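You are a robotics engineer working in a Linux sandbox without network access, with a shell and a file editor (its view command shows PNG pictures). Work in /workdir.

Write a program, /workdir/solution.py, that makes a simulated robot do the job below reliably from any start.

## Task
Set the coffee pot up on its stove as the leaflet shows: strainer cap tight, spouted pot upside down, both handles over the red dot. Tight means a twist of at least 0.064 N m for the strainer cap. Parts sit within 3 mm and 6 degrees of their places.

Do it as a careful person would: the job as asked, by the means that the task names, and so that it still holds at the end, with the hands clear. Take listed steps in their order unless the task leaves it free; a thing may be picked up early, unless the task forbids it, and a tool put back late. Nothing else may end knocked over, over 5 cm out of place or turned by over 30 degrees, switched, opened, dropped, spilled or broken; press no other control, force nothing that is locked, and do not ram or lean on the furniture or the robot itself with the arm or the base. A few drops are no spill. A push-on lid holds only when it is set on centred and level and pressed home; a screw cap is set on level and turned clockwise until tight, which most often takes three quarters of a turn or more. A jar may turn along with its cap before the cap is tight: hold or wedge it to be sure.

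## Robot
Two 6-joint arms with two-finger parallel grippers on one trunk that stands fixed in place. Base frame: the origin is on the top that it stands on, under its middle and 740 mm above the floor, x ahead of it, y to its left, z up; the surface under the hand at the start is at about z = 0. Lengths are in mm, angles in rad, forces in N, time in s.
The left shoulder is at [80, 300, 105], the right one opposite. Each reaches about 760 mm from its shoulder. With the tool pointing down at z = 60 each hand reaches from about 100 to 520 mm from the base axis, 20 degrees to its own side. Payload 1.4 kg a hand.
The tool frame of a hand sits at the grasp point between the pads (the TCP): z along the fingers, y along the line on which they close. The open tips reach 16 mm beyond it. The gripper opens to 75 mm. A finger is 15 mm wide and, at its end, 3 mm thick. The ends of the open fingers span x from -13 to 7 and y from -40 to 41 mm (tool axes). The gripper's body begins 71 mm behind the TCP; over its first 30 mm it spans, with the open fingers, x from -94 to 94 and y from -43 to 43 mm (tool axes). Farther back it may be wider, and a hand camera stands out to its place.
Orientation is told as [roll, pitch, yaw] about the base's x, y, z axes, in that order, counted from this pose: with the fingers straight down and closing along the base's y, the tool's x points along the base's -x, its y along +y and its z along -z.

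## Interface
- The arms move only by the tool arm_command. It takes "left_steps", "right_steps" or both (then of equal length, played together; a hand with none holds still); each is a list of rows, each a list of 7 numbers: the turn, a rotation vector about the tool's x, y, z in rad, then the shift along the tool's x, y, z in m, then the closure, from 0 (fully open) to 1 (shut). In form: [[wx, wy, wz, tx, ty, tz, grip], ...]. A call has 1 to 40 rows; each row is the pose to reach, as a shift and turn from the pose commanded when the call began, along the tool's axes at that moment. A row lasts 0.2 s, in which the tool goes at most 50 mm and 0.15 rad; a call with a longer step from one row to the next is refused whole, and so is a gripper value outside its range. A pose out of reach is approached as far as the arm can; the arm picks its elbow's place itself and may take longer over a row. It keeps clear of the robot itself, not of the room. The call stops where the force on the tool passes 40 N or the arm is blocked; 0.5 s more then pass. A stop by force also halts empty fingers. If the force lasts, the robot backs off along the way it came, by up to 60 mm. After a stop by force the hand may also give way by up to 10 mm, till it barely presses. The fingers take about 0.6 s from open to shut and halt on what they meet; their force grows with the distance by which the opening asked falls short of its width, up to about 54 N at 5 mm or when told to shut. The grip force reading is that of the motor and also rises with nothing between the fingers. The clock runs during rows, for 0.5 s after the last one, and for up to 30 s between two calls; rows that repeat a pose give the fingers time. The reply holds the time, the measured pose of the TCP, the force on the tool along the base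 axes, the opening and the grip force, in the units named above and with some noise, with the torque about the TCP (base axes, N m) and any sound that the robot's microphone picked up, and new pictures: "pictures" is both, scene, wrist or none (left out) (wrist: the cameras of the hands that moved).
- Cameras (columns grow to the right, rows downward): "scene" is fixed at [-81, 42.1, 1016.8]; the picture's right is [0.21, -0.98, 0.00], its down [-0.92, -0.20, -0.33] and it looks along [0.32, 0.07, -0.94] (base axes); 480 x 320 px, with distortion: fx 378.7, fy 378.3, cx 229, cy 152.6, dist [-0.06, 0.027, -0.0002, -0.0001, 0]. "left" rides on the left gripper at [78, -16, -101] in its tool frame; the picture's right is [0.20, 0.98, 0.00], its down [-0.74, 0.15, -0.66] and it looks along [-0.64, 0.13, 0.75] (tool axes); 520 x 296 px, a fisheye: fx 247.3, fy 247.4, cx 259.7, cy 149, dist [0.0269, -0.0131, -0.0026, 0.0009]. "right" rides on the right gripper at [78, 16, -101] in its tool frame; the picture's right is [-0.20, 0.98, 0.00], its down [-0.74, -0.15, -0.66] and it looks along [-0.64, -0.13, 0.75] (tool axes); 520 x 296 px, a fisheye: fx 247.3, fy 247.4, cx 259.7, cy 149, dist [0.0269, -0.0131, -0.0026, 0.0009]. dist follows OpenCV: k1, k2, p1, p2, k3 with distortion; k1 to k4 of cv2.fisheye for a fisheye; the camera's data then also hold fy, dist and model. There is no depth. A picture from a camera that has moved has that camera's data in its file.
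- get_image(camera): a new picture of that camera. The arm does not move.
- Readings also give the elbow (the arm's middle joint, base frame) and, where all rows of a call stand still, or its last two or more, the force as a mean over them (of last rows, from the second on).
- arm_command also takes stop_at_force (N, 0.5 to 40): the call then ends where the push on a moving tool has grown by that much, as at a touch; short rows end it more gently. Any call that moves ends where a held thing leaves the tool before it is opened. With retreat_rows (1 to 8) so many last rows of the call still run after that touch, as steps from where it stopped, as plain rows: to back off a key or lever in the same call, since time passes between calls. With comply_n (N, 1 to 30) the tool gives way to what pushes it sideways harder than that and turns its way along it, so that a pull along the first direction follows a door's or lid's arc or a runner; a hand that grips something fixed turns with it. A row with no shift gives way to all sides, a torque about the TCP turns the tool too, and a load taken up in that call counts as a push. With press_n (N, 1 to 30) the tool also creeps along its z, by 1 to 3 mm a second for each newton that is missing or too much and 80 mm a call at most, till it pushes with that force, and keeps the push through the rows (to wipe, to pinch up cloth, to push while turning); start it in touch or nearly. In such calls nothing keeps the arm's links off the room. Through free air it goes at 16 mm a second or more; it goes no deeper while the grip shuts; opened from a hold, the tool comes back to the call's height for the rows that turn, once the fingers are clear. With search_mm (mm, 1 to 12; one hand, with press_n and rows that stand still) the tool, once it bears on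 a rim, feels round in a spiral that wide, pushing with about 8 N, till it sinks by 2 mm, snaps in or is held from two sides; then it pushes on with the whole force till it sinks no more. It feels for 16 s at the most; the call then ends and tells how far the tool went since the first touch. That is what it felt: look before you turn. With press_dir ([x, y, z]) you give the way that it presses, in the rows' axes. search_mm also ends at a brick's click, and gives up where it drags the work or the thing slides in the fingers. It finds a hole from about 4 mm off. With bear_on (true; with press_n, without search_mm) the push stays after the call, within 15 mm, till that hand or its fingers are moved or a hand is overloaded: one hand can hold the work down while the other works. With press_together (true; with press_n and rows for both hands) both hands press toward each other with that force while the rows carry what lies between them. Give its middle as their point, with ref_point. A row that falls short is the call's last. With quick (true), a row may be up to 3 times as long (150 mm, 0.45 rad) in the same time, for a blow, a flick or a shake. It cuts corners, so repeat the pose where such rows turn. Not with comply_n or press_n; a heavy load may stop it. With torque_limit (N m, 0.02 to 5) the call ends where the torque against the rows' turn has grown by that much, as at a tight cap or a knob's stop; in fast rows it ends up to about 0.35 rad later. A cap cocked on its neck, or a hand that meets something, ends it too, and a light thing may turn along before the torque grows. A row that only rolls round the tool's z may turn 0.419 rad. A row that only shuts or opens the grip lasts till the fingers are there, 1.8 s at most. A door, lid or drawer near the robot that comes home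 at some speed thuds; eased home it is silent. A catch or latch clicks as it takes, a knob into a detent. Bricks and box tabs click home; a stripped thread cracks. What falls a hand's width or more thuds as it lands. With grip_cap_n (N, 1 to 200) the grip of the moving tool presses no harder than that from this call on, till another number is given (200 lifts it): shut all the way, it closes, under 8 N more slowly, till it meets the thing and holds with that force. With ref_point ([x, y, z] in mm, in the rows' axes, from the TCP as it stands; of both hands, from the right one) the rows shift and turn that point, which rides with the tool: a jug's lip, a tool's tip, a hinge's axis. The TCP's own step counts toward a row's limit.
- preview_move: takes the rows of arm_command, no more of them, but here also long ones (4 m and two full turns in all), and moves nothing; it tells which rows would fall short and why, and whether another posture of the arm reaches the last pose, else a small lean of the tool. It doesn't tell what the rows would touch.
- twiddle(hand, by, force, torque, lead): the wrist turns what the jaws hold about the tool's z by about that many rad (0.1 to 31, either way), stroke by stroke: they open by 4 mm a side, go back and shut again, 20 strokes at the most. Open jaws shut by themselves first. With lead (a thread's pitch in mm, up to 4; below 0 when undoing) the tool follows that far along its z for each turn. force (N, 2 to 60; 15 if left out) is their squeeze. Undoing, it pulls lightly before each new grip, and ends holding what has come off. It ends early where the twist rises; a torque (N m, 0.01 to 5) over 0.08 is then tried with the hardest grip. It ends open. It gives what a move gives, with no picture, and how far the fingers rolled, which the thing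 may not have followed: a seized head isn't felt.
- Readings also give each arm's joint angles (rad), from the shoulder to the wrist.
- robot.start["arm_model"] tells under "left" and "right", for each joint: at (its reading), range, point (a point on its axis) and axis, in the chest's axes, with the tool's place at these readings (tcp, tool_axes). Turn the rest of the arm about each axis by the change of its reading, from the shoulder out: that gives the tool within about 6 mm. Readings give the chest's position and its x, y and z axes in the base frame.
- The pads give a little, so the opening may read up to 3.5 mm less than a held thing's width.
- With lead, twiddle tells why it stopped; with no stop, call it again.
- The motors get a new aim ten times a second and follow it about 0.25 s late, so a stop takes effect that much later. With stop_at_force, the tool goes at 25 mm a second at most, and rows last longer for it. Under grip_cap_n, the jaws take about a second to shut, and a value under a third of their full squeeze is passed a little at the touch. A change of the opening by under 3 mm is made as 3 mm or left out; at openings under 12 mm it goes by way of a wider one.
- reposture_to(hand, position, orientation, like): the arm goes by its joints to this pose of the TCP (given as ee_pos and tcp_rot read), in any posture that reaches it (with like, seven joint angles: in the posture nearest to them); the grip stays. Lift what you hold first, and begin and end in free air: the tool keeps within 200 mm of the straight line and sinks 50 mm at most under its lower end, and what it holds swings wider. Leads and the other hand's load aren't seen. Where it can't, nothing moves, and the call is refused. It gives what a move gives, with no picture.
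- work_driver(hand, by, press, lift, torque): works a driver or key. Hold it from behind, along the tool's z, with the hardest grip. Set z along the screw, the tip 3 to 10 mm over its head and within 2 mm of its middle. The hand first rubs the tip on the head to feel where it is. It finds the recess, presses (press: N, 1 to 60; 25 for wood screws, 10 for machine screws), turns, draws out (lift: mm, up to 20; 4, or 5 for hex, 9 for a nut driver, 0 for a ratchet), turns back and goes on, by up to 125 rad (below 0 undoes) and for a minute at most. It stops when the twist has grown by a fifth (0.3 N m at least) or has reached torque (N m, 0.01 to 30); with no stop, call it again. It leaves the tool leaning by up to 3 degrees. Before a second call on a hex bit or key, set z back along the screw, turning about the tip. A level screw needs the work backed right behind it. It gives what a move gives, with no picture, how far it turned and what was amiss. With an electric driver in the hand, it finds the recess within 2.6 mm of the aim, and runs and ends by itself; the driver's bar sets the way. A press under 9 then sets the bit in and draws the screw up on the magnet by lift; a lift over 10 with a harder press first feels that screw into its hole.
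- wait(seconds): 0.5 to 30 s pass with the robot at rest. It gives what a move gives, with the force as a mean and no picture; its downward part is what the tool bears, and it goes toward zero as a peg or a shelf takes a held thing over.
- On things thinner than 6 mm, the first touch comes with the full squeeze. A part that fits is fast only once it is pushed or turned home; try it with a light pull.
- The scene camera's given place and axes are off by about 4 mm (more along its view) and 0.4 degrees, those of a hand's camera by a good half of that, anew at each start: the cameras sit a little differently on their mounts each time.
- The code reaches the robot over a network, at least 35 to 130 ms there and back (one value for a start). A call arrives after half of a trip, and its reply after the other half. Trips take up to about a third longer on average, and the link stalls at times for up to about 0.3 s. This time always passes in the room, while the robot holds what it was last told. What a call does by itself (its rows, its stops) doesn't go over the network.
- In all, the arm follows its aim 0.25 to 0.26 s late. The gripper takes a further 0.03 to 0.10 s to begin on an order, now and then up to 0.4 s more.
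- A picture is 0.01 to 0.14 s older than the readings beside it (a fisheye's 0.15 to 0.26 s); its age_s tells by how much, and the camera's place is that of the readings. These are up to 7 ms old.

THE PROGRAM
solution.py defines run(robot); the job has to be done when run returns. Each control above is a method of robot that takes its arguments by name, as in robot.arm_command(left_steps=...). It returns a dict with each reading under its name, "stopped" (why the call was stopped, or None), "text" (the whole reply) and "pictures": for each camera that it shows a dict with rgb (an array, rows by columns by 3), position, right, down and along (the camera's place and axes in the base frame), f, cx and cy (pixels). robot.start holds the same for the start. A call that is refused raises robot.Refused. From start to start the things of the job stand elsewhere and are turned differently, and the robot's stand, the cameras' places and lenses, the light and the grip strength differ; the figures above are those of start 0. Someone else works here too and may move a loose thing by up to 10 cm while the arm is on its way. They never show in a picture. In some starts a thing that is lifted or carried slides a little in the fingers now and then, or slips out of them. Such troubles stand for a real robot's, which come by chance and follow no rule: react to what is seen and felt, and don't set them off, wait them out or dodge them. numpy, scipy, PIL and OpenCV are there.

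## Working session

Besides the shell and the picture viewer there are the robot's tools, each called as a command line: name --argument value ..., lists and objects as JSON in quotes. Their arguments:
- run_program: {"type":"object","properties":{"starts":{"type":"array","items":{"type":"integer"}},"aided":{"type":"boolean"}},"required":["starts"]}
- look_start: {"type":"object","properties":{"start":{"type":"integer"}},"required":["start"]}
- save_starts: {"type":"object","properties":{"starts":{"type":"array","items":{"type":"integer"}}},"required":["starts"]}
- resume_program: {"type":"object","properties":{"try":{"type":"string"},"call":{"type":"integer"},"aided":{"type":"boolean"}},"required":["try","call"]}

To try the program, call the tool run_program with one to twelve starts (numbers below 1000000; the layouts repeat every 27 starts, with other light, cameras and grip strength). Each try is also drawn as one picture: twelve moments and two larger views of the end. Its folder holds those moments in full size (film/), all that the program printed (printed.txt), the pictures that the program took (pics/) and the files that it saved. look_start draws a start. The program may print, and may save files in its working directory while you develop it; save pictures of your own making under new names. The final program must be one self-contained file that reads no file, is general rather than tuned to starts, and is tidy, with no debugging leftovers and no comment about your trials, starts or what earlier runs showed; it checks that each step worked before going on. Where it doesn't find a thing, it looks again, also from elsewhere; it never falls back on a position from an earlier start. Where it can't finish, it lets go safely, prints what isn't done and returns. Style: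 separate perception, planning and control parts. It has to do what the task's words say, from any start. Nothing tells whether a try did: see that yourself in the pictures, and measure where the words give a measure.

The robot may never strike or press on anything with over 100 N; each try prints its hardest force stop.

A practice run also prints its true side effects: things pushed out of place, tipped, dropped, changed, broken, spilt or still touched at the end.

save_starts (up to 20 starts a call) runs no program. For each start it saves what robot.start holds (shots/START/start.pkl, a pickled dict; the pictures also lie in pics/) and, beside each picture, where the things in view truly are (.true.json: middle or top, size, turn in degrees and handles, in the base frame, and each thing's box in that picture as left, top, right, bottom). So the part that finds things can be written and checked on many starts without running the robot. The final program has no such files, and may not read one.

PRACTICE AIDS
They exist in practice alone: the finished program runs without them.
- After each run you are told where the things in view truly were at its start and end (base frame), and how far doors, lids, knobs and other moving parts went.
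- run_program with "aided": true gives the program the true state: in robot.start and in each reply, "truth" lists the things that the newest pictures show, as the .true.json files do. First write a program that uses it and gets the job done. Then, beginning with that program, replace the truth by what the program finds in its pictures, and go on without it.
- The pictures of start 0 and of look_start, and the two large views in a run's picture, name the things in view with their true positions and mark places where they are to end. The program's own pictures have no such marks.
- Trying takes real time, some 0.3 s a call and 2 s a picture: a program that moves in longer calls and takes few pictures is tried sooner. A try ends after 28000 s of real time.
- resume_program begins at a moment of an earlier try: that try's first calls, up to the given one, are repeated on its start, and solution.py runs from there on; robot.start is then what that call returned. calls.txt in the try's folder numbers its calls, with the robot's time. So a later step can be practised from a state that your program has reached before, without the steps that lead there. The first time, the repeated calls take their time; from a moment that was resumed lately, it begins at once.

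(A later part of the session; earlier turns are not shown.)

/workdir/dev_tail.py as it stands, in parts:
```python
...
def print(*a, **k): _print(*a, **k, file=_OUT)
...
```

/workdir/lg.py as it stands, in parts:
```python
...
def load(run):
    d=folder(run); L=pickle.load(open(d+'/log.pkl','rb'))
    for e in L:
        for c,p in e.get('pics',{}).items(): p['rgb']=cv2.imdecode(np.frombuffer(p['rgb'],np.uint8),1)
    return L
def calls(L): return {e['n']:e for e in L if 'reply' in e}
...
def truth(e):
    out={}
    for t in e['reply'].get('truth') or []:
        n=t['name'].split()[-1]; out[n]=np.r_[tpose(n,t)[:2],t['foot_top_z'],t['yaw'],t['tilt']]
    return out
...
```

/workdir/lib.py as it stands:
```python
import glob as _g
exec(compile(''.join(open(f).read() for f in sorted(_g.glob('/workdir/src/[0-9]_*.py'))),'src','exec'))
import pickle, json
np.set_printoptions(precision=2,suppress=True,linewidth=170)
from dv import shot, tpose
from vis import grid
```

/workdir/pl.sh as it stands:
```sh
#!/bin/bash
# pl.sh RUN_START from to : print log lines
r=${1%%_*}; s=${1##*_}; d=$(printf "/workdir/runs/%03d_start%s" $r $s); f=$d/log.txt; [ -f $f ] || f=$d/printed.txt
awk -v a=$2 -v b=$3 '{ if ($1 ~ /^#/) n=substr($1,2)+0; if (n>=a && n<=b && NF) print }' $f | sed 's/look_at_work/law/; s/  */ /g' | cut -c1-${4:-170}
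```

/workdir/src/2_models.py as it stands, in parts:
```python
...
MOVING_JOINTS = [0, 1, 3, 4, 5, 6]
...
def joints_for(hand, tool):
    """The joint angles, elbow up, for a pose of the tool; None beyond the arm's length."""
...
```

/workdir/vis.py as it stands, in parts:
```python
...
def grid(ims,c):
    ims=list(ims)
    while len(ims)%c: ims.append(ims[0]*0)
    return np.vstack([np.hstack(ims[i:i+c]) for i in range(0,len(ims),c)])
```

View /workdir/v/a.png

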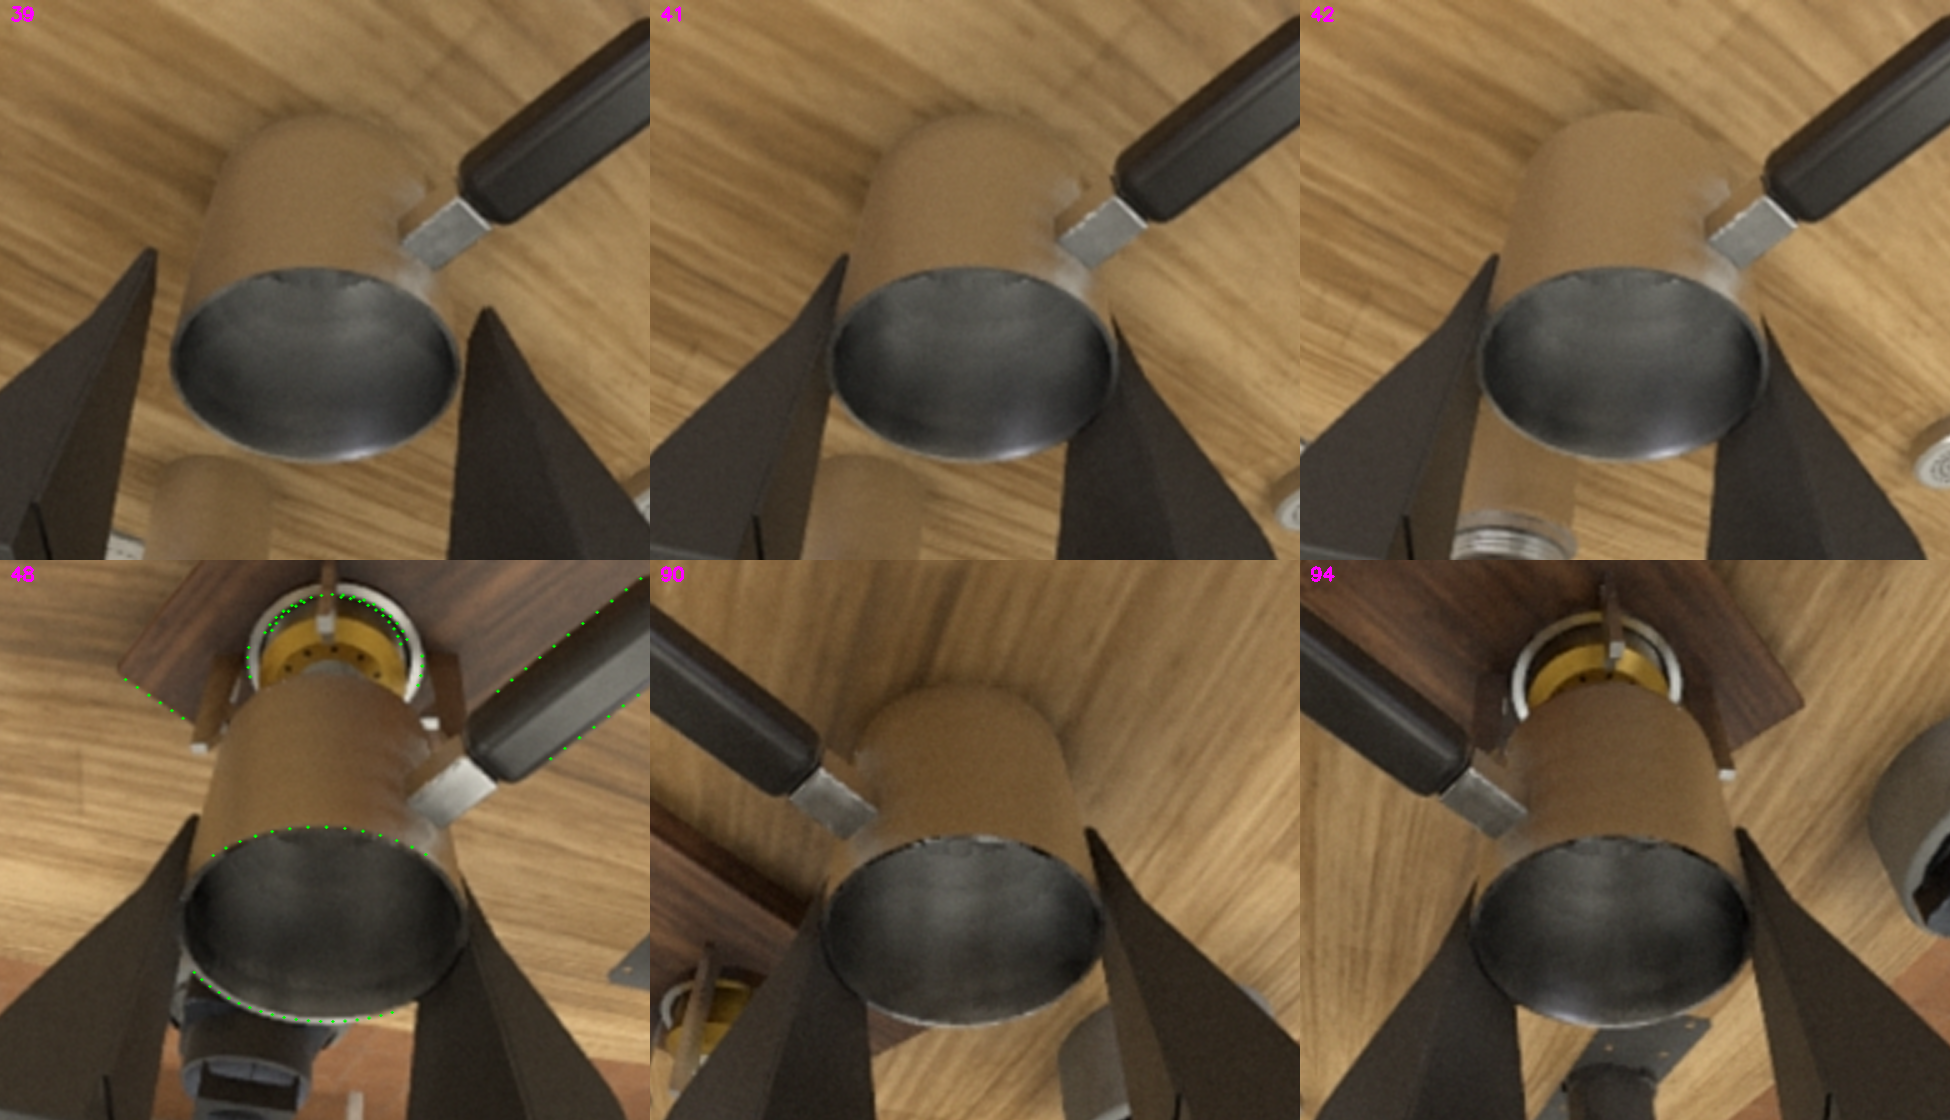

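```bash
cd /workdir && ./pl.sh 26_2 157 350 175 | grep -v "check \|press" | cut -c1-175
```

```text
#157 lift l basket | bas 0.79/77/0 bas 0.66/77/3 
#157 checkpoint basket held left lean 0.25 merit 32
#158 law l basket,boiler | bas 0.85/77/3 boi 1.00/41/2 sto 1.00/24/0 MISS [-0.9 -1. 61.8] y-0.0 t1.0 true [-0.8 -0.6 62. ] y0 t1
#159 law l basket,boiler | bas 0.83/77/0 boi 1.00/41/1 sto 1.00/24/0 MISS [ 0.3 -0.1 56.9] y-0.0 t0.2 true [-0.8 -0.6 57. ] y0 t0
#160 law l basket,boiler | bas 0.84/77/0 boi 0.95/38/1 sto 1.00/25/0 MISS [ 0. 0.2 52.5] y-0.0 t0.4 true [-1.3 0.2 53. ] y0 t0
#161 law l basket,boiler | bas 0.84/77/0 boi 1.00/38/0 sto 0.96/26/0 MISS [ 0.3 -0.5 44.7] y-0.0 t0.1 true [ 0. -0.1 46. ] y0 t0
#162 law l basket,boiler | bas 0.88/77/0 boi 0.97/38/1 sto 0.97/29/0 MISS [ 0.3 -0. 32.5] y-0.0 t0.1 true [ 0. -0.1 33. ] y0 t0
#163 law l basket,boiler | bas 0.87/77/0 boi 0.97/32/1 sto 0.88/33/1 MISS [ 0.3 -0. 22.1] y-0.0 t0.2 true [-1.3 0.2 23. ] y0 t0
#164 law l basket,boiler | bas 0.88/77/0 boi 1.00/29/0 sto 0.97/36/0 MISS [ 0.6 -0.4 11.1] y-0.0 t0.4 true [-1.3 0.2 12. ] y0 t0
#165 law l basket,boiler | bas 0.91/77/0 boi 0.95/21/3 sto 0.98/41/3 MISS [-0.1 -0.1 -0.9] y-0.0 t0.2 true [ 0. -0.1 0. ] y0 t0
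#168 leave_on_stove l basket | bas 0.88/86/4 sto 0.81/32/1 boi 1.00/20/0 MISS [-0.5 -0.1 -0.2] y-0.0 t0.1 true [ 0. -0.1 0. ] y0 t0
#168 checkpoint the cap tight
#173 grip l cap | cap 1.00/42/1 
#174 lift l cap | cap 1.00/43/0 
#174 checkpoint cap held left lean 0.12 merit 32
#175 law l cap,basket | cap 1.00/43/0 bas 0.80/49/1 bas 0.84/49/0 sto 0.94/54/2 MISS [-0.2 -0.6 17.3] y-0.0 t0.4 true [-0.9 -0.5 16.8] y-0 t1
#176 law l cap,basket | cap 1.00/43/0 bas 0.60/43/0 bas 0.86/43/5 sto 0.96/52/0 MISS [ 0.9 -1.2 9.7] y-0.0 t0.0 true [-0.9 -0.5 11.8] y-0 t1
#177 law l cap,basket | cap 1.00/43/0 bas 0.91/35/0 sto 0.96/45/0 MISS [0.3 0. 6. ] y-0.0 t0.1 true [-1.8 1.3 8.8] y-0 t1
#178 law l cap,basket | cap 1.00/43/0 bas 1.00/32/0 sto 0.93/46/1 MISS [ 0.1 0.1 -0.2] y-0.0 t0.0 true [-2.7 0.8 3.8] y-0 t1
#179 STOP/SOUND None ['heard: thud'] let_go<leave_on_stove<seat
#181 leave_on_stove l cap | cap 0.29/64/4 cap 0.69/64/7 sto 0.96/48/0 boi 0.95/22/0 bas 0.56/18/10 MISS [-3.8 2.1 -7.2] y-0.0 t15.0 true [-2.7 0.8 3.8] y-0 t1
#186 TROUBLE ('the fingers did not close on the cap',) grip<bring<place<tighten_cap<attempt<run
Setback: the fingers did not close on the cap
#192 confirm l cap | sto 0.93/67/0 boi 1.00/21/0 bas 0.75/87/7 NOT SEEN {'cap'} 
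#193 confirm l cap | sto 0.91/76/1 bas 0.67/87/3 NOT SEEN {'cap'} 
#195 confirm r cap | cap 1.00/64/1 sto 0.97/102/1 boi 0.23/15/2 bas 0.86/88/12 
#201 grip l cap | cap 1.00/43/1 sto 1.00/48/1 pot 1.00/24/0 
#202 lift l cap | cap 1.00/43/0 sto 0.94/48/0 pot 1.00/24/2 
#202 checkpoint cap held left lean 0.12 merit 38
#203 law l cap,basket | cap 1.00/43/0 bas 0.65/46/1 bas 0.85/46/3 sto 0.92/50/2 MISS [-2. -0.7 17.3] y-0.0 t0.5 true [-2.2 -0.1 14.8] y-0 t179
#204 law l cap,basket | cap 1.00/43/0 bas 0.81/36/3 sto 0.96/49/1 MISS [-0.5 -0.5 10.2] y-0.0 t0.6 true [-0.9 -0.5 7.8] y-0 t179
#205 law l cap,basket | cap 1.00/43/0 bas 0.81/36/0 sto 0.96/50/0 MISS [-0.6 0.5 7. ] y-0.0 t0.1 true [-1.4 0.4 4.8] y-0 t179
#206 law l cap,basket | cap 1.00/43/0 bas 0.83/36/1 sto 0.96/50/0 MISS [-0.8 0.3 7.1] y-0.0 t0.1 true [-1.4 0.4 4.8] y-0 t179
#207 law l cap,basket | cap 1.00/43/0 bas 0.58/36/4 bas 0.83/36/1 sto 0.94/49/3 MISS [ 0.5 -0.3 6. ] y-0.0 t0.1 true [0. 0. 4.8] y-0 t179
#208 law l cap,basket | cap 1.00/43/0 bas 0.92/36/2 sto 0.98/47/2 MISS [ 1.6 -0.9 4. ] y-0.0 t1.1 true [ 0.5 -0.9 3.8] y-0 t179
#209 law l cap,basket | cap 1.00/43/0 bas 0.94/33/1 sto 0.92/48/0 MISS [-0.1 1.2 5.4] y-0.0 t0.2 true [-2.3 2.1 5.8] y-0 t179
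#210 law l cap,basket | cap 1.00/43/0 bas 0.94/33/2 sto 0.94/48/0 MISS [-0.3 1.4 6.5] y-0.0 t0.2 true [-1.8 1.3 7.8] y-0 t179
#211 law l cap,basket | cap 1.00/43/0 bas 0.88/34/0 sto 0.92/49/0 MISS [0.1 1. 6.3] y-0.0 t0.1 true [-1.8 1.3 7.8] y-0 t179
#212 law l cap,basket | cap 1.00/43/0 bas 0.85/34/4 sto 0.96/49/0 MISS [0.2 0.4 6.6] y-0.0 t0.2 true [-1.8 1.3 8.8] y-0 t179
#213 law l cap,basket | cap 1.00/43/0 bas 0.97/32/0 sto 0.94/49/0 MISS [ 0.1 -0.6 1.3] y-0.0 t0.6 true [-2.2 -0.1 3.8] y-0 t179
#216 leave_on_stove l cap | cap 0.85/64/19 sto 0.94/47/3 boi 1.00/13/0 bas 0.70/30/6 MISS [ 0.5 -0.5 0.5] y-0.0 t3.2 true [-2.2 -0.1 3.8] y-0 t180
#217 look l cap | cap 0.97/64/8 sto 0.87/67/5 boi 0.94/33/4 bas 0.24/29/0 MISS [ 0.2 -0.5 0.5] y-0.0 t2.6 true [-2.2 -0.1 3.8] y-0 t180
#218 look l cap | cap 0.93/64/5 sto 0.87/71/2 boi 0.93/29/2 bas 0.22/32/0 MISS [-0. -0.5 0.5] y-0.0 t1.8 true [-2.2 -0.1 3.8] y-0 t180
#237 look l cap | cap 0.14/64/15 cap 0.72/53/14 sto 0.93/73/2 boi 1.00/24/5 bas 0.33/46/31 MISS [-7.2 6.8 1.7] y-0.0 t1.5 true [-9.3 8.6 3.8] y0 t180
#238 home_in l cap | cap 0.98/64/22 sto 0.87/62/3 boi 1.00/16/0 bas 0.22/42/17 MISS [-8. 6.8 2.7] y-0.0 t0.8 true [-9.3 8.6 3.8] y0 t180
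#239 home_in l cap | cap 0.98/64/0 sto 0.90/61/1 boi 1.00/15/0 bas 0.33/42/21 MISS [-8.1 6.8 2.8] y-0.0 t0.8 true [-9.3 8.6 3.8] y0 t180
#255 look l cap | cap 1.00/64/43 cap 1.00/64/7 sto 0.88/60/0 boi 1.00/14/0 bas 0.50/56/32 MISS [-2.8 12.5 4.9] y-0.0 t0.6 true [-2.4 14.7 3.8] y-0 t180
#256 home_in l cap | cap 1.00/64/1 sto 0.92/50/0 boi 1.00/22/1 bas 0.40/55/29 MISS [-2.3 12.7 1.9] y-0.0 t0.7 true [-2.4 14.7 3.8] y-0 t180
#271 look l cap | cap 1.00/64/14 sto 0.85/52/21 boi 0.52/26/6 bas 0.19/48/1 MISS [-2.3 12.5 2.4] y-0.0 t0.5 true [ 0.9 10.8 3.8] y0 t180
#272 home_in l cap | cap 1.00/64/3 sto 0.86/44/1 boi 0.46/24/0 bas 0.14/54/0 MISS [-2.4 12.4 1.2] y-0.0 t0.5 true [ 0.9 10.8 3.8] y0 t180
#287 look l cap | cap 0.45/64/25 cap 1.00/64/5 sto 0.84/44/1 boi 0.68/22/26 bas 0.60/50/45 MISS [5.8 4. 2.2] y-0.0 t0.6 true [5.6 4.3 3.8] y0 t180
#288 home_in l cap | cap 1.00/64/1 sto 0.91/56/0 boi 0.81/21/7 bas 0.26/52/24 MISS [7.1 3.8 0.9] y-0.0 t0.6 true [5.6 4.3 3.8] y0 t180
#289 home_in l cap | cap 1.00/64/6 sto 0.91/57/1 boi 0.96/23/1 bas 0.20/52/22 MISS [7.3 3.6 0.9] y-0.0 t0.6 true [5.6 4.3 3.8] y0 t180
#305 look l cap | cap 0.02/64/7 cap 0.00/64/4 sto 0.93/57/1 boi 1.00/20/2 bas 0.36/52/35 NOT SEEN {'cap'} MISS [7.5 3.1 0.9] y-0.0 t0.7 true [ 18.9 -85.6 -130.2] y0 t0
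#305 TROUBLE ('the cap is not where it was',) __init__<expect<look<tighten<tighten_cap<attempt
Setback: the cap is not where it was
#309 confirm l cap | cap 0.08/64/16 cap 0.66/64/13 sto 0.93/74/4 boi 1.00/13/0 bas 0.66/44/6 MISS [-0.7 2.4 -7.6] y-0.0 t7.4 true [ 18.9 -85.6 -130.2] y0 t0
#310 look l cap | cap 0.88/44/9 sto 0.94/48/4 boi 1.00/19/0 bas 0.51/76/25 MISS [ 3.2 0.2 -11. ] y-0.0 t6.7 true [ 18.9 -85.6 -130.2] y0 t0
#311 look l cap | cap 1.00/20/9 sto 0.56/59/22 boi 0.67/17/2 bas 0.46/78/5 pot 0.49/36/34 pot 0.49/36/34 MISS [ 2.6 0.6 -6.5] y-0.0 t6.1 true [ 18.9 -85.6 -130.2] y0 t0
#312 home_in l cap | cap 0.80/18/4 sto 0.38/39/9 sto 0.38/39/9 boi 0.80/14/1 bas 0.34/78/5 pot 0.41/29/32 pot 0.41/29/32 MISS [ 2.5 0.7 -6.5] y-0.0 t5.9 true [ 18.9 -85.6 -130
#313 home_in l cap | cap 0.70/18/1 cap 1.00/18/1 sto 0.88/40/8 boi 1.00/14/0 bas 0.34/82/11 pot 0.87/31/15 MISS [ 1.8 2.8 -7.3] y-0.0 t1.9 true [ 18.9 -85.6 -130.2] y0 t0
#314 home_in l cap | sto 0.90/40/1 boi 0.55/13/0 bas 0.45/82/9 NOT SEEN {'cap'} MISS [ 1.7 2.8 -7.3] y-0.0 t1.9 true [ 18.9 -85.6 -130.2] y0 t0
#323 look l cap | cap 0.83/15/3 sto 0.65/46/5 boi 1.00/17/11 bas 0.68/81/7 MISS [ 6.2 3.6 -14.4] y-0.0 t2.5 true [ 18.5 -86.9 -130.2] y0 t0
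#323 checkpoint the boiler's handle over the dot
#324 straighten l boiler | sto 0.90/86/1 bas 0.86/86/13 cap 0.14/24/7 NOT SEEN {'boiler'} MISS [ 0.4 1.4 -0.1] y-20.8 t0.1 true [-0.5 1.1 0. ] y-20 t0
#325 straighten l boiler | boi 0.90/29/4 sto 0.83/76/1 bas 0.91/88/6 MISS [ 0.4 1.5 -0.1] y-19.7 t0.1 true [-0.5 1.1 0. ] y-20 t0
#329 home_in l boiler | sto 0.83/48/5 bas 0.53/81/4 NOT SEEN {'boiler'} MISS [ 0.5 1.5 -0.2] y-19.9 t0.1 true [-0.5 1.1 0. ] y-20 t0
#330 home_in l boiler | sto 0.83/52/3 bas 0.64/83/3 NOT SEEN {'boiler'} MISS [ 0.5 1.5 -0.2] y-19.9 t0.2 true [-0.5 1.1 0. ] y-20 t0
#332 grip l boiler | sto 0.87/54/3 bas 0.75/55/3 NOT SEEN {'boiler'} MISS [ 0.6 2.2 -0.4] y-19.8 t0.6 true [-0.5 1.1 0. ] y-20 t0
#333 law l boiler,stove | sto 0.80/45/0 bas 0.71/56/0 NOT SEEN {'boiler'} MISS [-0.4 1.2 -0. ] y0.0 t2.2 true [-0.4 -0.1 -2. ] y0 t2
#334 law l boiler,stove | sto 0.80/44/1 bas 0.71/56/0 NOT SEEN {'boiler'} MISS [-0.8 1.1 -0.1] y0.2 t2.1 true [-0.4 -0.1 -2. ] y0 t2
#335 law l boiler,stove | sto 0.78/45/1 bas 0.75/56/0 NOT SEEN {'boiler'} MISS [-0.6 0.8 0.4] y0.1 t2.2 true [-0.4 -0.1 -1. ] y0 t2
#336 law l boiler,stove | sto 0.78/45/1 bas 0.71/56/0 NOT SEEN {'boiler'} MISS [-0.3 0.9 0.2] y0.0 t2.2 true [ 0. -1. -1.] y0 t2
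#337 law l boiler,stove | sto 0.76/45/1 bas 0.71/56/0 NOT SEEN {'boiler'} MISS [-0.2 0.4 -0.3] y0.0 t1.7 true [-0.4 -0.1 -1. ] y0 t1
#340 leave_on_stove l boiler | boi 1.00/19/0 sto 0.81/48/2 bas 0.67/83/1 cap 0.12/22/0 MISS [-0. -0.6 0. ] y-0.2 t0.0 true [-1.3 -0.6 0. ] y0 t0
#340 checkpoint the pot on top
#345 home_in r pot | pot 0.83/83/0 
#347 grip r pot | pot 0.86/58/1 
#348 lift r pot | pot 0.81/58/0 
#348 checkpoint pot held right lean 0.52 merit 26
#350 law r pot,basket | pot 0.75/59/1 pot 0.75/59/0 bas 0.72/50/1 bas 0.62/50/1 boi 0.30/10/0 cap 0.13/22/0 MISS [ 3.3 0.3 31.8] y0.0 t0.4 true [ 3. -0.6 31. ] y0 t1
```

```bash
cd /workdir && ./pl.sh 26_4 44 62 150 | grep -v "check "; echo ...; ./pl.sh 26_4 135 160 170
```

```text
#45 grip l boiler | boi 0.87/53/3 cap 0.92/59/1 
#46 lift l boiler | boi 0.91/55/1 bas 0.90/20/0 cap 0.95/64/0 
#46 checkpoint boiler held left lean 0.25 merit 30
#47 law l boiler,stove | boi 0.86/54/1 sto 0.88/40/1 bur 1.00/15/1 pot 0.97/64/3 MISS [ 0.7 2.4 25.6] y0.0 t1.6 true [ 1.2 3.6 22. ] y2 t3
#48 law l boiler,stove | boi 0.92/53/0 sto 0.85/34/0 pot 1.00/64/0 MISS [ 0.9 -0.1 16.2] y0.1 t1.7 true [ 1.4 1.6 11. ] y2 t3
#49 law l boiler,stove | boi 0.85/53/0 sto 0.88/33/1 pot 1.00/68/1 MISS [ 1.6 -0.7 11.2] y-0.0 t1.6 true [1.4 1.6 6. ] y2 t3
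#50 law l boiler,stove | boi 0.89/53/0 sto 0.88/32/0 pot 1.00/66/0 MISS [ 0.2 -1.3 10.4] y0.1 t2.0 true [0.4 0.6 4. ] y2 t3
#51 law l boiler,stove | boi 0.92/53/0 sto 0.88/34/3 pot 0.97/64/1 MISS [ 0.2 1. 13.4] y-0.2 t2.0 true [0.3 2.6 7. ] y2 t3
#52 law l boiler,stove | boi 0.91/53/0 sto 0.86/35/2 pot 0.97/64/1 MISS [ 0.4 0.6 13.2] y0.0 t1.9 true [0.4 1.6 7. ] y2 t3
#53 law l boiler,stove | boi 0.88/53/0 sto 0.84/32/1 pot 1.00/76/0 MISS [ 1. -1.3 4.4] y-0.2 t2.0 true [ 0.4 0.6 -2. ] y2 t3
#54 law l boiler,stove | boi 0.86/53/0 sto 0.84/32/0 pot 1.00/76/0 MISS [ 1. -1.4 2.8] y-0.0 t2.0 true [ 0.4 0.6 -4. ] y2 t3
#55 law l boiler,stove | boi 0.94/53/0 sto 0.87/38/1 pot 0.97/64/0 MISS [ 0.6 1.4 16.3] y-0.1 t2.0 true [0.2 3.6 9. ] y2 t3
#56 law l boiler,stove | boi 0.94/53/0 sto 0.88/32/1 pot 0.97/64/0 MISS [ 0.7 -2. 12.9] y-0.1 t2.0 true [0.4 0.6 6. ] y2 t3
#57 law l boiler,stove | boi 0.92/53/0 sto 0.85/33/4 pot 0.94/64/1 MISS [ 0.4 -0.9 15. ] y-0.1 t2.0 true [0.4 1.6 8. ] y2 t3
#58 law l boiler,stove | boi 0.94/53/0 sto 0.89/35/5 pot 0.97/64/0 MISS [ 0.3 1.1 14.4] y-0.1 t2.1 true [-0.7 2.5 7. ] y2 t3
#59 law l boiler,stove | boi 0.94/53/0 sto 0.85/34/0 pot 0.97/64/0 MISS [ 0.7 0.2 14.7] y0.1 t2.0 true [0.4 1.6 8. ] y2 t3
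#60 law l boiler,stove | boi 0.90/53/0 sto 0.81/32/2 pot 0.98/75/1 MISS [ 0.7 -1.3 4.4] y-0.0 t1.9 true [ 0.4 0.6 -2. ] y2 t3
#61 law l boiler,stove | boi 0.84/53/0 sto 0.88/32/1 pot 0.96/76/0 MISS [ 1.2 -1.3 2.9] y-0.0 t2.0 true [ 0.4 0.6 -4. ] y2 t3
#62 law l boiler,stove | boi 0.92/53/0 sto 0.86/36/1 pot 1.00/64/0 MISS [ 3. 0.1 14.7] y-0.0 t1.9 true [2.3 2.7 8. ] y2 t3
...
#135 lift l cap | cap 1.00/41/0 
#135 checkpoint cap held left lean 0.38 merit 28
#136 law l cap,basket | cap 1.00/41/0 bas 0.81/58/1 sto 1.00/47/2 boi 0.88/24/0 pot 1.00/88/0 MISS [-0.9 -1.7 17.2] y0.0 t0.3 true [-1.9 -2.1 17.8] y0 t1
#137 law l cap,basket | cap 1.00/41/0 bas 0.69/53/3 bas 0.75/53/1 sto 0.91/47/4 boi 0.88/24/0 pot 0.98/88/2 MISS [-0. 0.9 11.4] y0.0 t0.2 true [-0.1 1. 11.8] y0 t1
#138 law l cap,basket | cap 1.00/41/0 bas 0.73/40/4 bas 0.84/40/0 sto 0.98/56/0 boi 1.00/24/0 pot 0.95/88/0 MISS [ 0.9 -0.2 5.8] y0.0 t0.1 true [1. 0.1 5.8] y0 t1
#139 law l cap,basket | cap 0.93/41/0 bas 0.73/39/2 bas 0.86/39/0 sto 0.96/56/5 boi 0.96/24/0 pot 0.96/88/0 MISS [1.1 0.1 7.4] y0.0 t0.2 true [0.9 1.1 7.8] y0 t0
#140 law l cap,basket | cap 1.00/41/0 bas 0.70/39/4 bas 0.86/39/1 sto 0.96/54/1 boi 0.79/24/0 pot 0.98/88/3 MISS [0.1 0.6 7.7] y0.0 t0.2 true [0. 0. 7.8] y0 t0
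#141 law l cap,basket | cap 0.97/41/0 bas 0.73/38/1 bas 0.86/38/1 sto 0.97/59/1 boi 0.92/24/0 pot 1.00/88/0 MISS [-0.3 0.2 -0.6] y0.0 t0.2 true [ 0. 0. -0.2] y0 t0
#144 leave_on_stove l cap | cap 0.83/64/1 sto 1.00/41/2 boi 1.00/24/0 bas 0.69/37/1 pot 0.99/88/3 MISS [-0.1 -0.1 -0.2] y0.0 t0.1 true [ 0. 0. -0.2] y0 t0
#145 look l cap | cap 0.91/64/2 sto 1.00/13/2 bas 0.64/39/0 pot 0.96/54/1 MISS [-0.1 -0. -0.3] y0.0 t0.2 true [ 0. 0. -0.2] y0 t0
#146 look l cap | cap 0.89/64/1 sto 1.00/17/0 bas 0.70/40/3 pot 0.83/40/0 MISS [-0. -0. -0.5] y0.0 t0.3 true [ 0. 0. -0.2] y0 t0
#149 press twist 0.10 lag-twist 6.12 F [-1.7, -0.7, 22.8] err [-1.4 4.3 -5.6]
#150 press twist 0.08 lag-twist 16.69 F [-1.0, 0.4, 24.6] err [-2.6 3. -6.9]
#151 press twist 0.10 lag-twist 24.08 F [0.1, 1.6, 22.6] err [-4.3 2. -9.2]
#152 press twist 0.04 lag-twist 27.34 F [-0.3, 1.8, 22.6] err [-6.2 1.6 -9.4]
#153 press twist 0.09 lag-twist 28.50 F [0.9, 1.6, 22.7] err [-9.2 1.7 -9.1]
#154 press twist 0.09 lag-twist 27.14 F [1.2, 2.4, 22.6] err [-11.1 2.2 -8.6]
#155 press twist 0.13 lag-twist 21.80 F [-0.2, 1.6, 22.4] err [-12.2 3.2 -6.6]
#155 REFUSED arm_command the rows must be a list of 1 to 40 entries
#155 TROUBLE ('a move of the left arm was refused: the rows must be a list of 1 to 40 entries',) play<relax<tighten<tighten_cap<attempt<run
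Setback: a move of the left arm was refused: the rows must be a list of 1 to 40 entries
#160 look l cap | cap 0.94/64/1 sto 1.00/11/1 bas 0.89/38/1 pot 0.92/53/0 MISS [-0.1 -0. 0. ] y0.0 t0.4 true [ 0. 0. -0.2] y-0 t0
```

```bash
cd /workdir && ./pl.sh 26_5 56 75 150 | grep -v "check "; echo ...; ./pl.sh 26_5 94 232 170 | grep -v "press"; python3 lg.py 26_5 20,26,44,58,75,94,209,231 1 t | cut -c1-100
```

```text
#59 grip l basket | bas 0.77/78/1 bas 0.90/78/0 pot 0.61/34/1 
#60 STOP/SOUND stopped in row 8 (left hand): the held thing left the tool; the commanded pose is now the measured one [] lift<bring<place
#60 TROUBLE ('the left arm was stopped: stopped in row 8 (left hand): the held thing left the tool; the commanded pose is now the measured one',) play
Setback: the left arm was stopped: stopped in row 8 (left hand): the held thing left the tool; the commanded pose is now the measured one
#66 confirm l basket | bas 0.93/88/2 sto 1.00/48/3 boi 1.00/24/2 pot 0.08/24/0 pot 0.08/24/0 
#71 home_in r basket | bas 0.93/87/5 cap 1.00/10/0 
#72 home_in r basket | bas 0.80/87/17 
#74 grip r basket | bas 0.88/75/1 
#75 lift r basket | bas 0.96/76/1 cap 1.00/14/1 
#75 checkpoint basket held right lean 0.38 merit 37
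...
#94 lift l cap | cap 1.00/41/0 
#94 checkpoint cap held left lean 0.25 merit 31
#96 law l cap,basket | cap 1.00/42/47 cap 1.00/42/1 bas 0.62/49/2 bas 0.73/49/5 sto 0.97/60/4 boi 1.00/24/1 MISS [ 0.9 2. 14. ] y-0.0 t1.3 true [ 0.7 2.1 12.8] y-0 t1
#97 law l cap,basket | cap 1.00/46/0 bas 0.71/38/3 bas 0.74/38/0 sto 0.94/63/1 boi 1.00/24/0 MISS [-1.1 1.2 12.4] y-0.0 t0.1 true [-1.1 0.9 11.8] y-0 t1
#98 law l cap,basket | cap 1.00/45/0 bas 0.76/37/1 bas 0.76/37/1 sto 0.97/73/0 boi 1.00/24/0 MISS [0.3 0.4 5.8] y-0.0 t0.1 true [0. 0. 4.8] y-0 t0
#99 law l cap,basket | cap 1.00/45/0 bas 0.81/33/0 sto 0.96/79/0 boi 0.90/29/1 MISS [0.4 0.4 0.4] y-0.0 t0.2 true [ 1. 0.1 -0.2] y-0 t1
#102 leave_on_stove l cap | cap 1.00/64/1 sto 1.00/62/0 boi 0.76/34/0 bas 0.85/34/0 MISS [ 0.1 -0.1 0.1] y-0.0 t0.2 true [ 0. 0. -0.2] y-0 t0
#103 look l cap | cap 1.00/64/1 sto 0.94/33/0 bas 1.00/34/0 MISS [ 0.2 -0.1 0.1] y-0.0 t0.3 true [ 0. 0. -0.2] y-0 t0
#104 look l cap | cap 1.00/64/1 sto 0.93/45/0 bas 0.78/36/0 MISS [ 0.2 -0.1 0.1] y-0.0 t0.4 true [ 0. 0. -0.2] y-0 t0
#105 home_in l cap | cap 0.97/64/2 sto 0.91/45/0 bas 0.89/36/0 MISS [ 0.2 -0.1 0.1] y-0.0 t0.4 true [ 0. 0. -0.2] y-0 t0
#117 look l cap | cap 0.97/64/1 sto 0.91/46/0 bas 0.69/36/0 MISS [ 0.2 -0.1 0.1] y-0.0 t0.6 true [ 0. 0. -1.2] y0 t0
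#118 home_in l cap | cap 0.97/64/1 sto 0.91/45/0 bas 0.79/34/0 MISS [ 0.2 -0.1 0.1] y-0.0 t0.6 true [ 0. 0. -1.2] y0 t0
#130 look l cap | cap 0.98/64/0 sto 0.96/45/0 bas 0.85/33/0 MISS [ 0.2 -0.1 0.2] y-0.0 t0.7 true [ 0. 0. -2.2] y-0 t0
#142 look l cap | cap 1.00/64/0 sto 0.89/45/0 bas 0.97/29/0 MISS [ 0.2 -0.1 0.3] y-0.0 t0.9 true [ 0. 0. -3.2] y-0 t0
#154 look l cap | cap 1.00/64/0 sto 0.91/46/0 bas 1.00/19/1 MISS [ 0.1 -0.1 0.1] y-0.0 t0.9 true [ 0. 0. -4.2] y0 t0
#155 home_in l cap | cap 0.98/64/3 sto 0.96/46/1 bas 1.00/18/0 MISS [ 0.1 -0.1 0. ] y-0.0 t0.9 true [ 0. 0. -4.2] y0 t0
#156 home_in l cap | cap 1.00/64/4 sto 0.93/45/0 bas 1.00/18/0 MISS [ 0.1 -0.1 -0. ] y-0.0 t0.9 true [ 0. 0. -4.2] y0 t0
#157 home_in l cap | cap 1.00/64/1 sto 0.89/45/0 bas 1.00/19/0 MISS [ 0.1 -0.1 0. ] y-0.0 t0.9 true [ 0. 0. -4.2] y0 t0
#169 look l cap | cap 0.97/64/0 sto 0.96/47/0 bas 1.00/19/0 MISS [ 0.1 -0.1 -0. ] y-0.0 t0.9 true [ 0. 0. -5.2] y-0 t0
#170 home_in l cap | cap 0.97/64/2 sto 0.83/46/0 bas 1.00/19/0 MISS [ 0.1 -0.1 -0. ] y-0.0 t0.9 true [ 0. 0. -5.2] y-0 t0
#182 look l cap | cap 0.95/64/1 sto 0.96/46/1 bas 1.00/19/0 MISS [ 0.1 -0. -0.1] y-0.0 t0.9 true [ 0. 0. -6.2] y-0 t0
#183 home_in l cap | cap 0.92/64/1 sto 0.91/46/0 bas 1.00/19/0 MISS [ 0.1 -0. -0.1] y-0.0 t1.0 true [ 0. 0. -6.2] y-0 t0
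#190 look l cap | cap 0.97/64/1 sto 0.86/37/1 bas 1.00/19/1 MISS [ 0.2 -0. -0. ] y-0.0 t1.0 true [ 0. 0. -6.2] y-0 t0
#190 checkpoint the boiler's handle over the dot
#191 straighten l boiler | boi 1.00/28/6 sto 0.94/106/10 bas 0.90/20/2 cap 1.00/64/1 MISS [-0. 0.3 0.1] y-3.8 t-0.3 true [-0.2 1.2 0. ] y-4 t0
#192 check l boiler | sto 0.94/50/0 bas 1.00/20/1 cap 0.95/64/1 NOT SEEN {'boiler'} MISS [-0. 0.3 0.1] y-3.9 t-0.3 true [-0.2 1.2 0. ] y-4 t0
#193 check l boiler | sto 0.96/50/0 bas 1.00/20/0 cap 0.98/64/0 NOT SEEN {'boiler'} MISS [-0. 0.4 0.1] y-3.9 t-0.3 true [-0.2 1.2 0. ] y-4 t0
#194 check l boiler | sto 0.96/48/1 bas 1.00/18/1 cap 0.86/56/6 pot 1.00/53/1 NOT SEEN {'boiler'} MISS [0. 0.4 0.1] y-3.8 t-0.3 true [-0.2 1.2 0. ] y-4 t0
#196 grip l boiler | sto 0.96/49/1 cap 0.92/36/1 pot 1.00/28/0 NOT SEEN {'boiler'} MISS [ 0.6 0.2 -0.1] y-3.8 t-0.5 true [-0.1 0.2 0. ] y-4 t0
#197 law l boiler,stove | sto 0.88/48/0 cap 0.95/38/0 NOT SEEN {'boiler'} MISS [-0. -0.5 0.5] y-0.2 t1.9 true [ 0.7 -0.2 -3. ] y-1 t3
#198 law l boiler,stove | sto 0.90/48/0 cap 0.90/38/0 NOT SEEN {'boiler'} MISS [ 0.1 -0.6 0.4] y-0.1 t2.0 true [ 0.7 -0.2 -3. ] y-1 t3
#201 leave_on_stove l boiler | boi 1.00/12/0 sto 0.93/40/0 bas 1.00/18/4 cap 0.93/64/1 MISS [-1.3 -0.1 -0. ] y-1.0 t-0.1 true [-1.3 -0.5 0. ] y-1 t0
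#201 checkpoint the pot on top
#203 check r pot | pot 0.90/70/3 
#204 check r pot | pot 0.86/74/3 
#205 check r pot | pot 0.80/69/3 
#206 home_in r pot | pot 0.78/69/3 
#208 grip r pot | pot 0.73/49/1 pot 0.73/48/0 
#209 lift r pot | pot 0.72/50/0 pot 0.73/48/0 
#209 checkpoint pot held right lean 0.12 merit 31
#210 STOP/SOUND stopped in row 6 (right hand): the held thing left the tool; the commanded pose is now the measured one [] put_down<bring<place
#210 TROUBLE ('the right arm was stopped: stopped in row 6 (right hand): the held thing left the tool; the commanded pose is now the measured one',) play<follow<_follow<t
Setback: the right arm was stopped: stopped in row 6 (right hand): the held thing left the tool; the commanded pose is now the measured one
#216 confirm r pot | pot 0.37/88/10 sto 0.62/29/2 NOT SEEN {'pot'} 
#217 confirm r pot | pot 0.21/82/16 sto 0.90/115/14 bur 0.38/13/0 boi 0.71/34/1 NOT SEEN {'pot'} 
#219 confirm l pot | pot 0.36/78/3 NOT SEEN {'pot'} 
#220 confirm l pot | pot 0.47/79/9 NOT SEEN {'pot'} 
#226 confirm r pot | pot 0.31/70/9 sto 1.00/30/0 NOT SEEN {'pot'} 
#227 confirm r pot | pot 0.16/86/10 sto 0.96/89/2 boi 0.71/21/0 bas 0.14/21/1 cap 0.72/44/2 NOT SEEN {'pot'} 
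#229 confirm l pot | pot 0.57/88/3 
#231 check r pot | pot 0.14/70/0 pot 0.33/72/19 bur 0.93/15/0 boi 0.12/24/1 NOT SEEN {'pot'} 
#231 TROUBLE ('the pot is not where it was',) __init__<expect<check<reach_for<bring<place
Setback: the pot is not where it was
20 {'stove': [142.0, 32.0, 0.0, 67.0, -8.0, 0.0], 'burner': [384.0, 0.0, 0.0, 24.0, 99.0, 0.0], 'boi
26 {'stove': [142.0, 32.0, 0.0, 67.0, -8.0, 0.0], 'burner': [382.0, -2.0, 19.0, 44.0, 99.0, 1.0], 'b
44 {'stove': [142.0, 32.0, 0.0, 67.0, -8.0, 0.0], 'burner': [141.0, 32.0, 16.0, 40.0, 71.0, 0.0], 'b
58 {'stove': [142.0, 32.0, 0.0, 67.0, -8.0, 0.0], 'burner': [141.0, 32.0, 16.0, 40.0, 71.0, 0.0], 'b
75 {'stove': [142.0, 32.0, 0.0, 67.0, -8.0, 0.0], 'burner': [141.0, 32.0, 16.0, 40.0, 71.0, 0.0], 'b
94 {'stove': [142.0, 32.0, 0.0, 67.0, -8.0, 0.0], 'burner': [141.0, 32.0, 16.0, 40.0, 71.0, 0.0], 'b
209 {'stove': [142.0, 32.0, 0.0, 67.0, -8.0, 0.0], 'burner': [142.0, 32.0, 16.0, 40.0, 71.0, 0.0], '
231 {'stove': [142.0, 32.0, 0.0, 67.0, -8.0, 0.0], 'burner': [142.0, 32.0, 16.0, 40.0, 71.0, 0.0], 'Traceback (most recent call last):
  File "/workdir/lg.py", line 33, in <module>
    cv2.imwrite('v/a.png',grid([draw(L,n,sc) for n in ns],3 if sc<=1 else 2))
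                                ~~~~^^^^^^^^
  File "/workdir/lg.py", line 23, in draw
    c=calls(L)[n]; im=cv2.resize(list(c['pics'].values())[0]['rgb'][...,::-1],None,fx=scale,fy=scale,interpolation=cv2.INTER_CUBIC).copy()
                                      ~^^^^^^^^
KeyError: 'pics'
```

```bash
cd /workdir && python3 - <<'E'
from lg import *
L=load('26_4'); C=calls(L)
for n in range(144,157):
    e=C[n]; r=e['reply']; 
    print(n,e['call'],e['where'][:20],len(e['args'].get('left_steps',[])),np.array(r['left_joint angles'])[MOVING_JOINTS],r['left_ee_pos'], None if e['cmd']['left'] is None else joints_for('left',e['cmd']['left']))
print(C[150]['reply']['text'][:900])
L=load('26_5'); C=calls(L)
for n in (59,60,61,208,209,210,211,216):
    r=C[n]['reply']; h='left' if n<100 else 'right'; print(n,r['time_s'],r[h+'_ee_pos'],r[h+'_gripper_width'],r[h+'_gripper_force'],{k:v.round(0).tolist() for k,v in truth(C[n]).items() if k in('pot','basket')})
E
```

```text
144 arm_command rise<let_go<leave_on 9 [ 1.4    0.471  1.054  1.271  1.403 -0.457] [124.0, -122.0, 171.4] [ 1.402  0.449  1.162  1.182  1.404 -0.458]
145 arm_command tighten<tighten_cap< 17 [1.529 0.51  0.979 1.429 2.032 1.063] [117.5, -118.1, 176.1] [ 1.401  0.471  1.051  1.272  1.404 -0.458]
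146 arm_command tighten<tighten_cap< 10 [1.525 0.478 1.126 1.316 2.033 1.058] [119.1, -117.7, 152.1] [1.53  0.508 0.981 1.426 2.037 1.061]
147 arm_command grip<tighten<tighten 4 [1.527 0.478 1.126 1.318 2.033 1.058] [118.7, -117.6, 152.3] [1.527 0.477 1.127 1.312 2.038 1.059]
148 arm_command grip<tighten<tighten 6 [1.525 0.478 1.126 1.319 2.033 1.058] [118.8, -117.2, 152.5] [1.528 0.479 1.125 1.315 2.037 1.059]
149 arm_command turn<tighten<tighten 14 [1.517 0.419 1.237 1.208 1.986 0.869] [118.5, -112.2, 146.7] [1.528 0.477 1.125 1.316 2.037 1.058]
150 arm_command turn<tighten<tighten 9 [1.517 0.422 1.237 1.208 1.986 0.869] [118.5, -112.4, 145.3] [1.501 0.495 1.4   1.253 1.855 0.721]
151 arm_command turn<tighten<tighten 9 [1.518 0.431 1.234 1.21  1.984 0.862] [118.3, -112.8, 142.9] [1.472 0.426 1.513 1.159 1.753 0.404]
152 arm_command turn<tighten<tighten 9 [1.518 0.44  1.222 1.22  1.984 0.855] [118.0, -113.0, 142.6] [1.436 0.39  1.572 1.113 1.629 0.103]
153 arm_command turn<tighten<tighten 9 [1.522 0.443 1.216 1.225 1.984 0.852] [116.6, -113.2, 142.8] [ 1.397  0.415  1.559  1.127  1.497 -0.192]
154 arm_command turn<tighten<tighten 9 [1.524 0.456 1.196 1.241 1.984 0.84 ] [116.2, -113.4, 143.2] [ 1.36   0.446  1.51   1.17   1.372 -0.492]
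155 arm_command turn<tighten<tighten 9 [1.525 0.461 1.18  1.253 1.984 0.822] [116.3, -113.5, 145.1] [ 1.33   0.511  1.407  1.258  1.268 -0.807]
156 reposture_to free_hands<attempt<r 0 [1.524 0.452 1.171 1.243 1.993 0.824] [118.6, -117.3, 151.3] [1.527 0.459 1.179 1.252 1.987 0.822]
time_s: 363.5
left_ee_pos: [118.5, -112.4, 145.3]
left_tcp_rot: [0.051, -0.491, -0.602]
left_wrist_force: [-1.0, 0.4, 24.6]
left_wrist_torque: [-0.12, -0.12, 0.08]
left_gripper_width: 49.5
left_gripper_force: 55.0
left_joint angles: [1.517, 0.422, 0.0, 1.237, 1.208, 1.986, 0.869]
left_elbow: [67.0, 172.0, 345.9]
left hand out of reach, approached as far as the arm can: row 2 (row 2: the arm would meet the robot's body; short by 4.0 mm and 0.052 rad)
right_ee_pos: [266.7, -414.1, 240.9]
right_tcp_rot: [0.016, -0.531, -0.517]
right_wrist_force: [-0.4, 0.4, -0.7]
right_wrist_torque: [-0.04, -0.02, -0.04]
right_gripper_width: 74.9
right_gripper_force: 0.0
right_joint angles: [-0.517, -0.353, 0.0, 1.679, 1.285, 1.555, 0.0]
right_elbow: [-2.0, -265.1, 353.0]
left joints allow a turn about the tool's z of: [0.0, -1.222]
chest position: [-0.1, 0.1, 104.7]
chest axes: [[1.0, 0.0, 0.0001], [0.0, 1
59 163.6 [339.6, 76.9, 69.9] 48.8 56.6 {'basket': [339.0, 72.0, 0.0, 68.0, -171.0, 0.0], 'pot': [379.0, -160.0, 0.0, 60.0, 119.0, 0.0]}
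60 165.6 [340.4, 77.7, 94.0] 39.0 0.2 {'basket': [337.0, 96.0, 0.0, 68.0, -175.0, 0.0], 'pot': [379.0, -160.0, 0.0, 60.0, 119.0, 0.0]}
61 166.4 [340.2, 77.4, 93.7] 39.0 0.0 {'basket': [337.0, 96.0, 0.0, 68.0, -175.0, 0.0], 'pot': [379.0, -160.0, 0.0, 60.0, 119.0, 0.0]}
208 531.3 [381.7, -160.3, 45.1] 55.0 53.8 {'basket': [140.0, 32.0, 66.0, 134.0, -127.0, 0.0], 'pot': [378.0, -161.0, 0.0, 60.0, 118.0, 0.0]}
209 534.1 [381.3, -161.4, 67.0] 55.0 53.8 {'basket': [140.0, 32.0, 66.0, 134.0, -127.0, 0.0], 'pot': [377.0, -162.0, 21.0, 82.0, 118.0, 1.0]}
210 535.8 [381.7, -157.6, 132.4] 45.2 0.1 {'basket': [140.0, 32.0, 66.0, 134.0, -127.0, 0.0], 'pot': [341.0, -185.0, -19.0, 69.0, 100.0, 90.0]}
211 536.6 [381.9, -158.8, 132.6] 45.2 0.0 {'basket': [140.0, 32.0, 66.0, 134.0, -127.0, 0.0], 'pot': [341.0, -184.0, -20.0, 70.0, 100.0, 90.0]}
216 546.2 [350.3, -169.4, 137.2] 74.5 0.0 {'basket': [140.0, 32.0, 66.0, 134.0, -127.0, 0.0], 'pot': [341.0, -184.0, -20.0, 70.0, 100.0, 90.0]}
```

```bash
cd /workdir && ls runs/025_start3/pics | grep png | tr '\n' ' ' | cut -c1-2600; echo; grep -l "left the tool" runs/*/printed.txt runs/*/log.txt; sed -n '118,150p' runs/025_start3/calls.txt | tr '\n' ';'
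```

```text
000_left.png 000_right.png 000_scene.png 006_scene.png 007_left.png 008_left.png 010_left.png 011_left.png 013_left.png 014_left.png 016_left.png 019_right.png 021_right.png 022_right.png 024_right.png 025_right.png 028_left.png 030_left.png 031_left.png 034_left.png 035_left.png 037_left.png 038_left.png 040_left.png 041_left.png 042_left.png 044_left.png 045_left.png 046_left.png 048_left.png 052_left.png 053_left.png 055_left.png 056_left.png 059_left.png 060_left.png 062_left.png 063_left.png 065_left.png 066_left.png 067_left.png 068_left.png 072_left.png 073_left.png 075_left.png 076_left.png 077_left.png 078_left.png 081_left.png 082_left.png 085_left.png 091_left.png 092_left.png 094_left.png 095_left.png 096_left.png 098_left.png 100_left.png 102_left.png 103_left.png 109_left.png 110_left.png 111_left.png 112_left.png 114_left.png 116_left.png 117_left.png 118_left.png 120_left.png 121_left.png 122_left.png 123_left.png 124_left.png 125_left.png 126_left.png 128_left.png 131_left.png 132_left.png 133_left.png 135_left.png 136_left.png 138_left.png 139_left.png 140_left.png 142_left.png 143_left.png 144_left.png 145_left.png 146_left.png 147_left.png 148_left.png 149_left.png 151_left.png 152_left.png 153_left.png 156_left.png 157_left.png 159_left.png 160_left.png 162_left.png 163_left.png 164_left.png 165_left.png 167_left.png 172_scene.png 173_left.png 174_left.png 176_right.png 177_right.png 180_left.png 181_left.png 183_right.png 184_right.png 185_scene.png 188_scene.png 189_scene.png 191_left.png 192_left.png 193_left.png 195_right.png 197_right.png 198_right.png 199_right.png 200_right.png 202_scene.png 203_scene.png 206_scene.png 207_scene.png 209_left.png 210_left.png 211_left.png 213_right.png 215_right.png 216_right.png 217_right.png 218_right.png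 220_scene.png 221_scene.png 224_scene.png 225_scene.png 227_left.png 228_left.png 229_left.png 231_right.png 232_right.png 234_right.png 235_right.png 236_right.png 238_scene.png 239_scene.png 242_scene.png 243_scene.png 245_left.png 246_left.png 247_left.png 249_right.png 250_right.png 251_right.png 253_right.png 254_right.png 256_scene.png 257_scene.png 260_scene.png 261_scene.png 263_left.png 264_left.png 265_left.png 267_right.png 268_right.png 269_right.png 270_right.png 272_right.png 

runs/018_start1/printed.txt
runs/021_start1/printed.txt
runs/026_start5/log.txt
118 291.1 s arm_command;119 293.2 s arm_command;120 294.7 s arm_command;121 296.9 s arm_command;122 298.3 s arm_command;123 300.7 s arm_command;124 306.8 s arm_command;125 309.0 s arm_command;126 311.8 s arm_command;127 313.2 s arm_command;128 315.2 s arm_command;129 318.0 s arm_command;130 322.4 s arm_command;131 324.2 s arm_command;132 327.0 s arm_command;133 327.8 s reposture_to;134 328.6 s arm_command;135 330.4 s arm_command;136 333.6 s arm_command;137 333.7 s get_image;138 336.5 s arm_command;139 339.0 s arm_command;140 341.9 s arm_command;141 347.2 s arm_command;142 349.6 s arm_command;143 355.2 s arm_command;144 358.0 s arm_command;145 361.0 s arm_command;146 363.9 s arm_command;147 369.1 s arm_command;148 371.7 s arm_command;149 371.9 s get_image;150 374.9 s arm_command;
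```

```bash
cd /workdir && python3 - <<'E'
import cv2
from vis import grid
ims=[]
for n in (96,98,100,102,103,109,110,111,112,114,116,117,118,120,121,122,123,124,125,126,128,131,132,133,135,136,138,139,140,142):
    im=cv2.imread('runs/025_start3/pics/%03d_left.png'%n)[0:220,110:420].copy(); cv2.putText(im,str(n),(5,20),0,.6,(255,0,255),2); ims.append(im)
cv2.imwrite('v/a.png',grid(ims,6))
E
```

```text
(no output)
```

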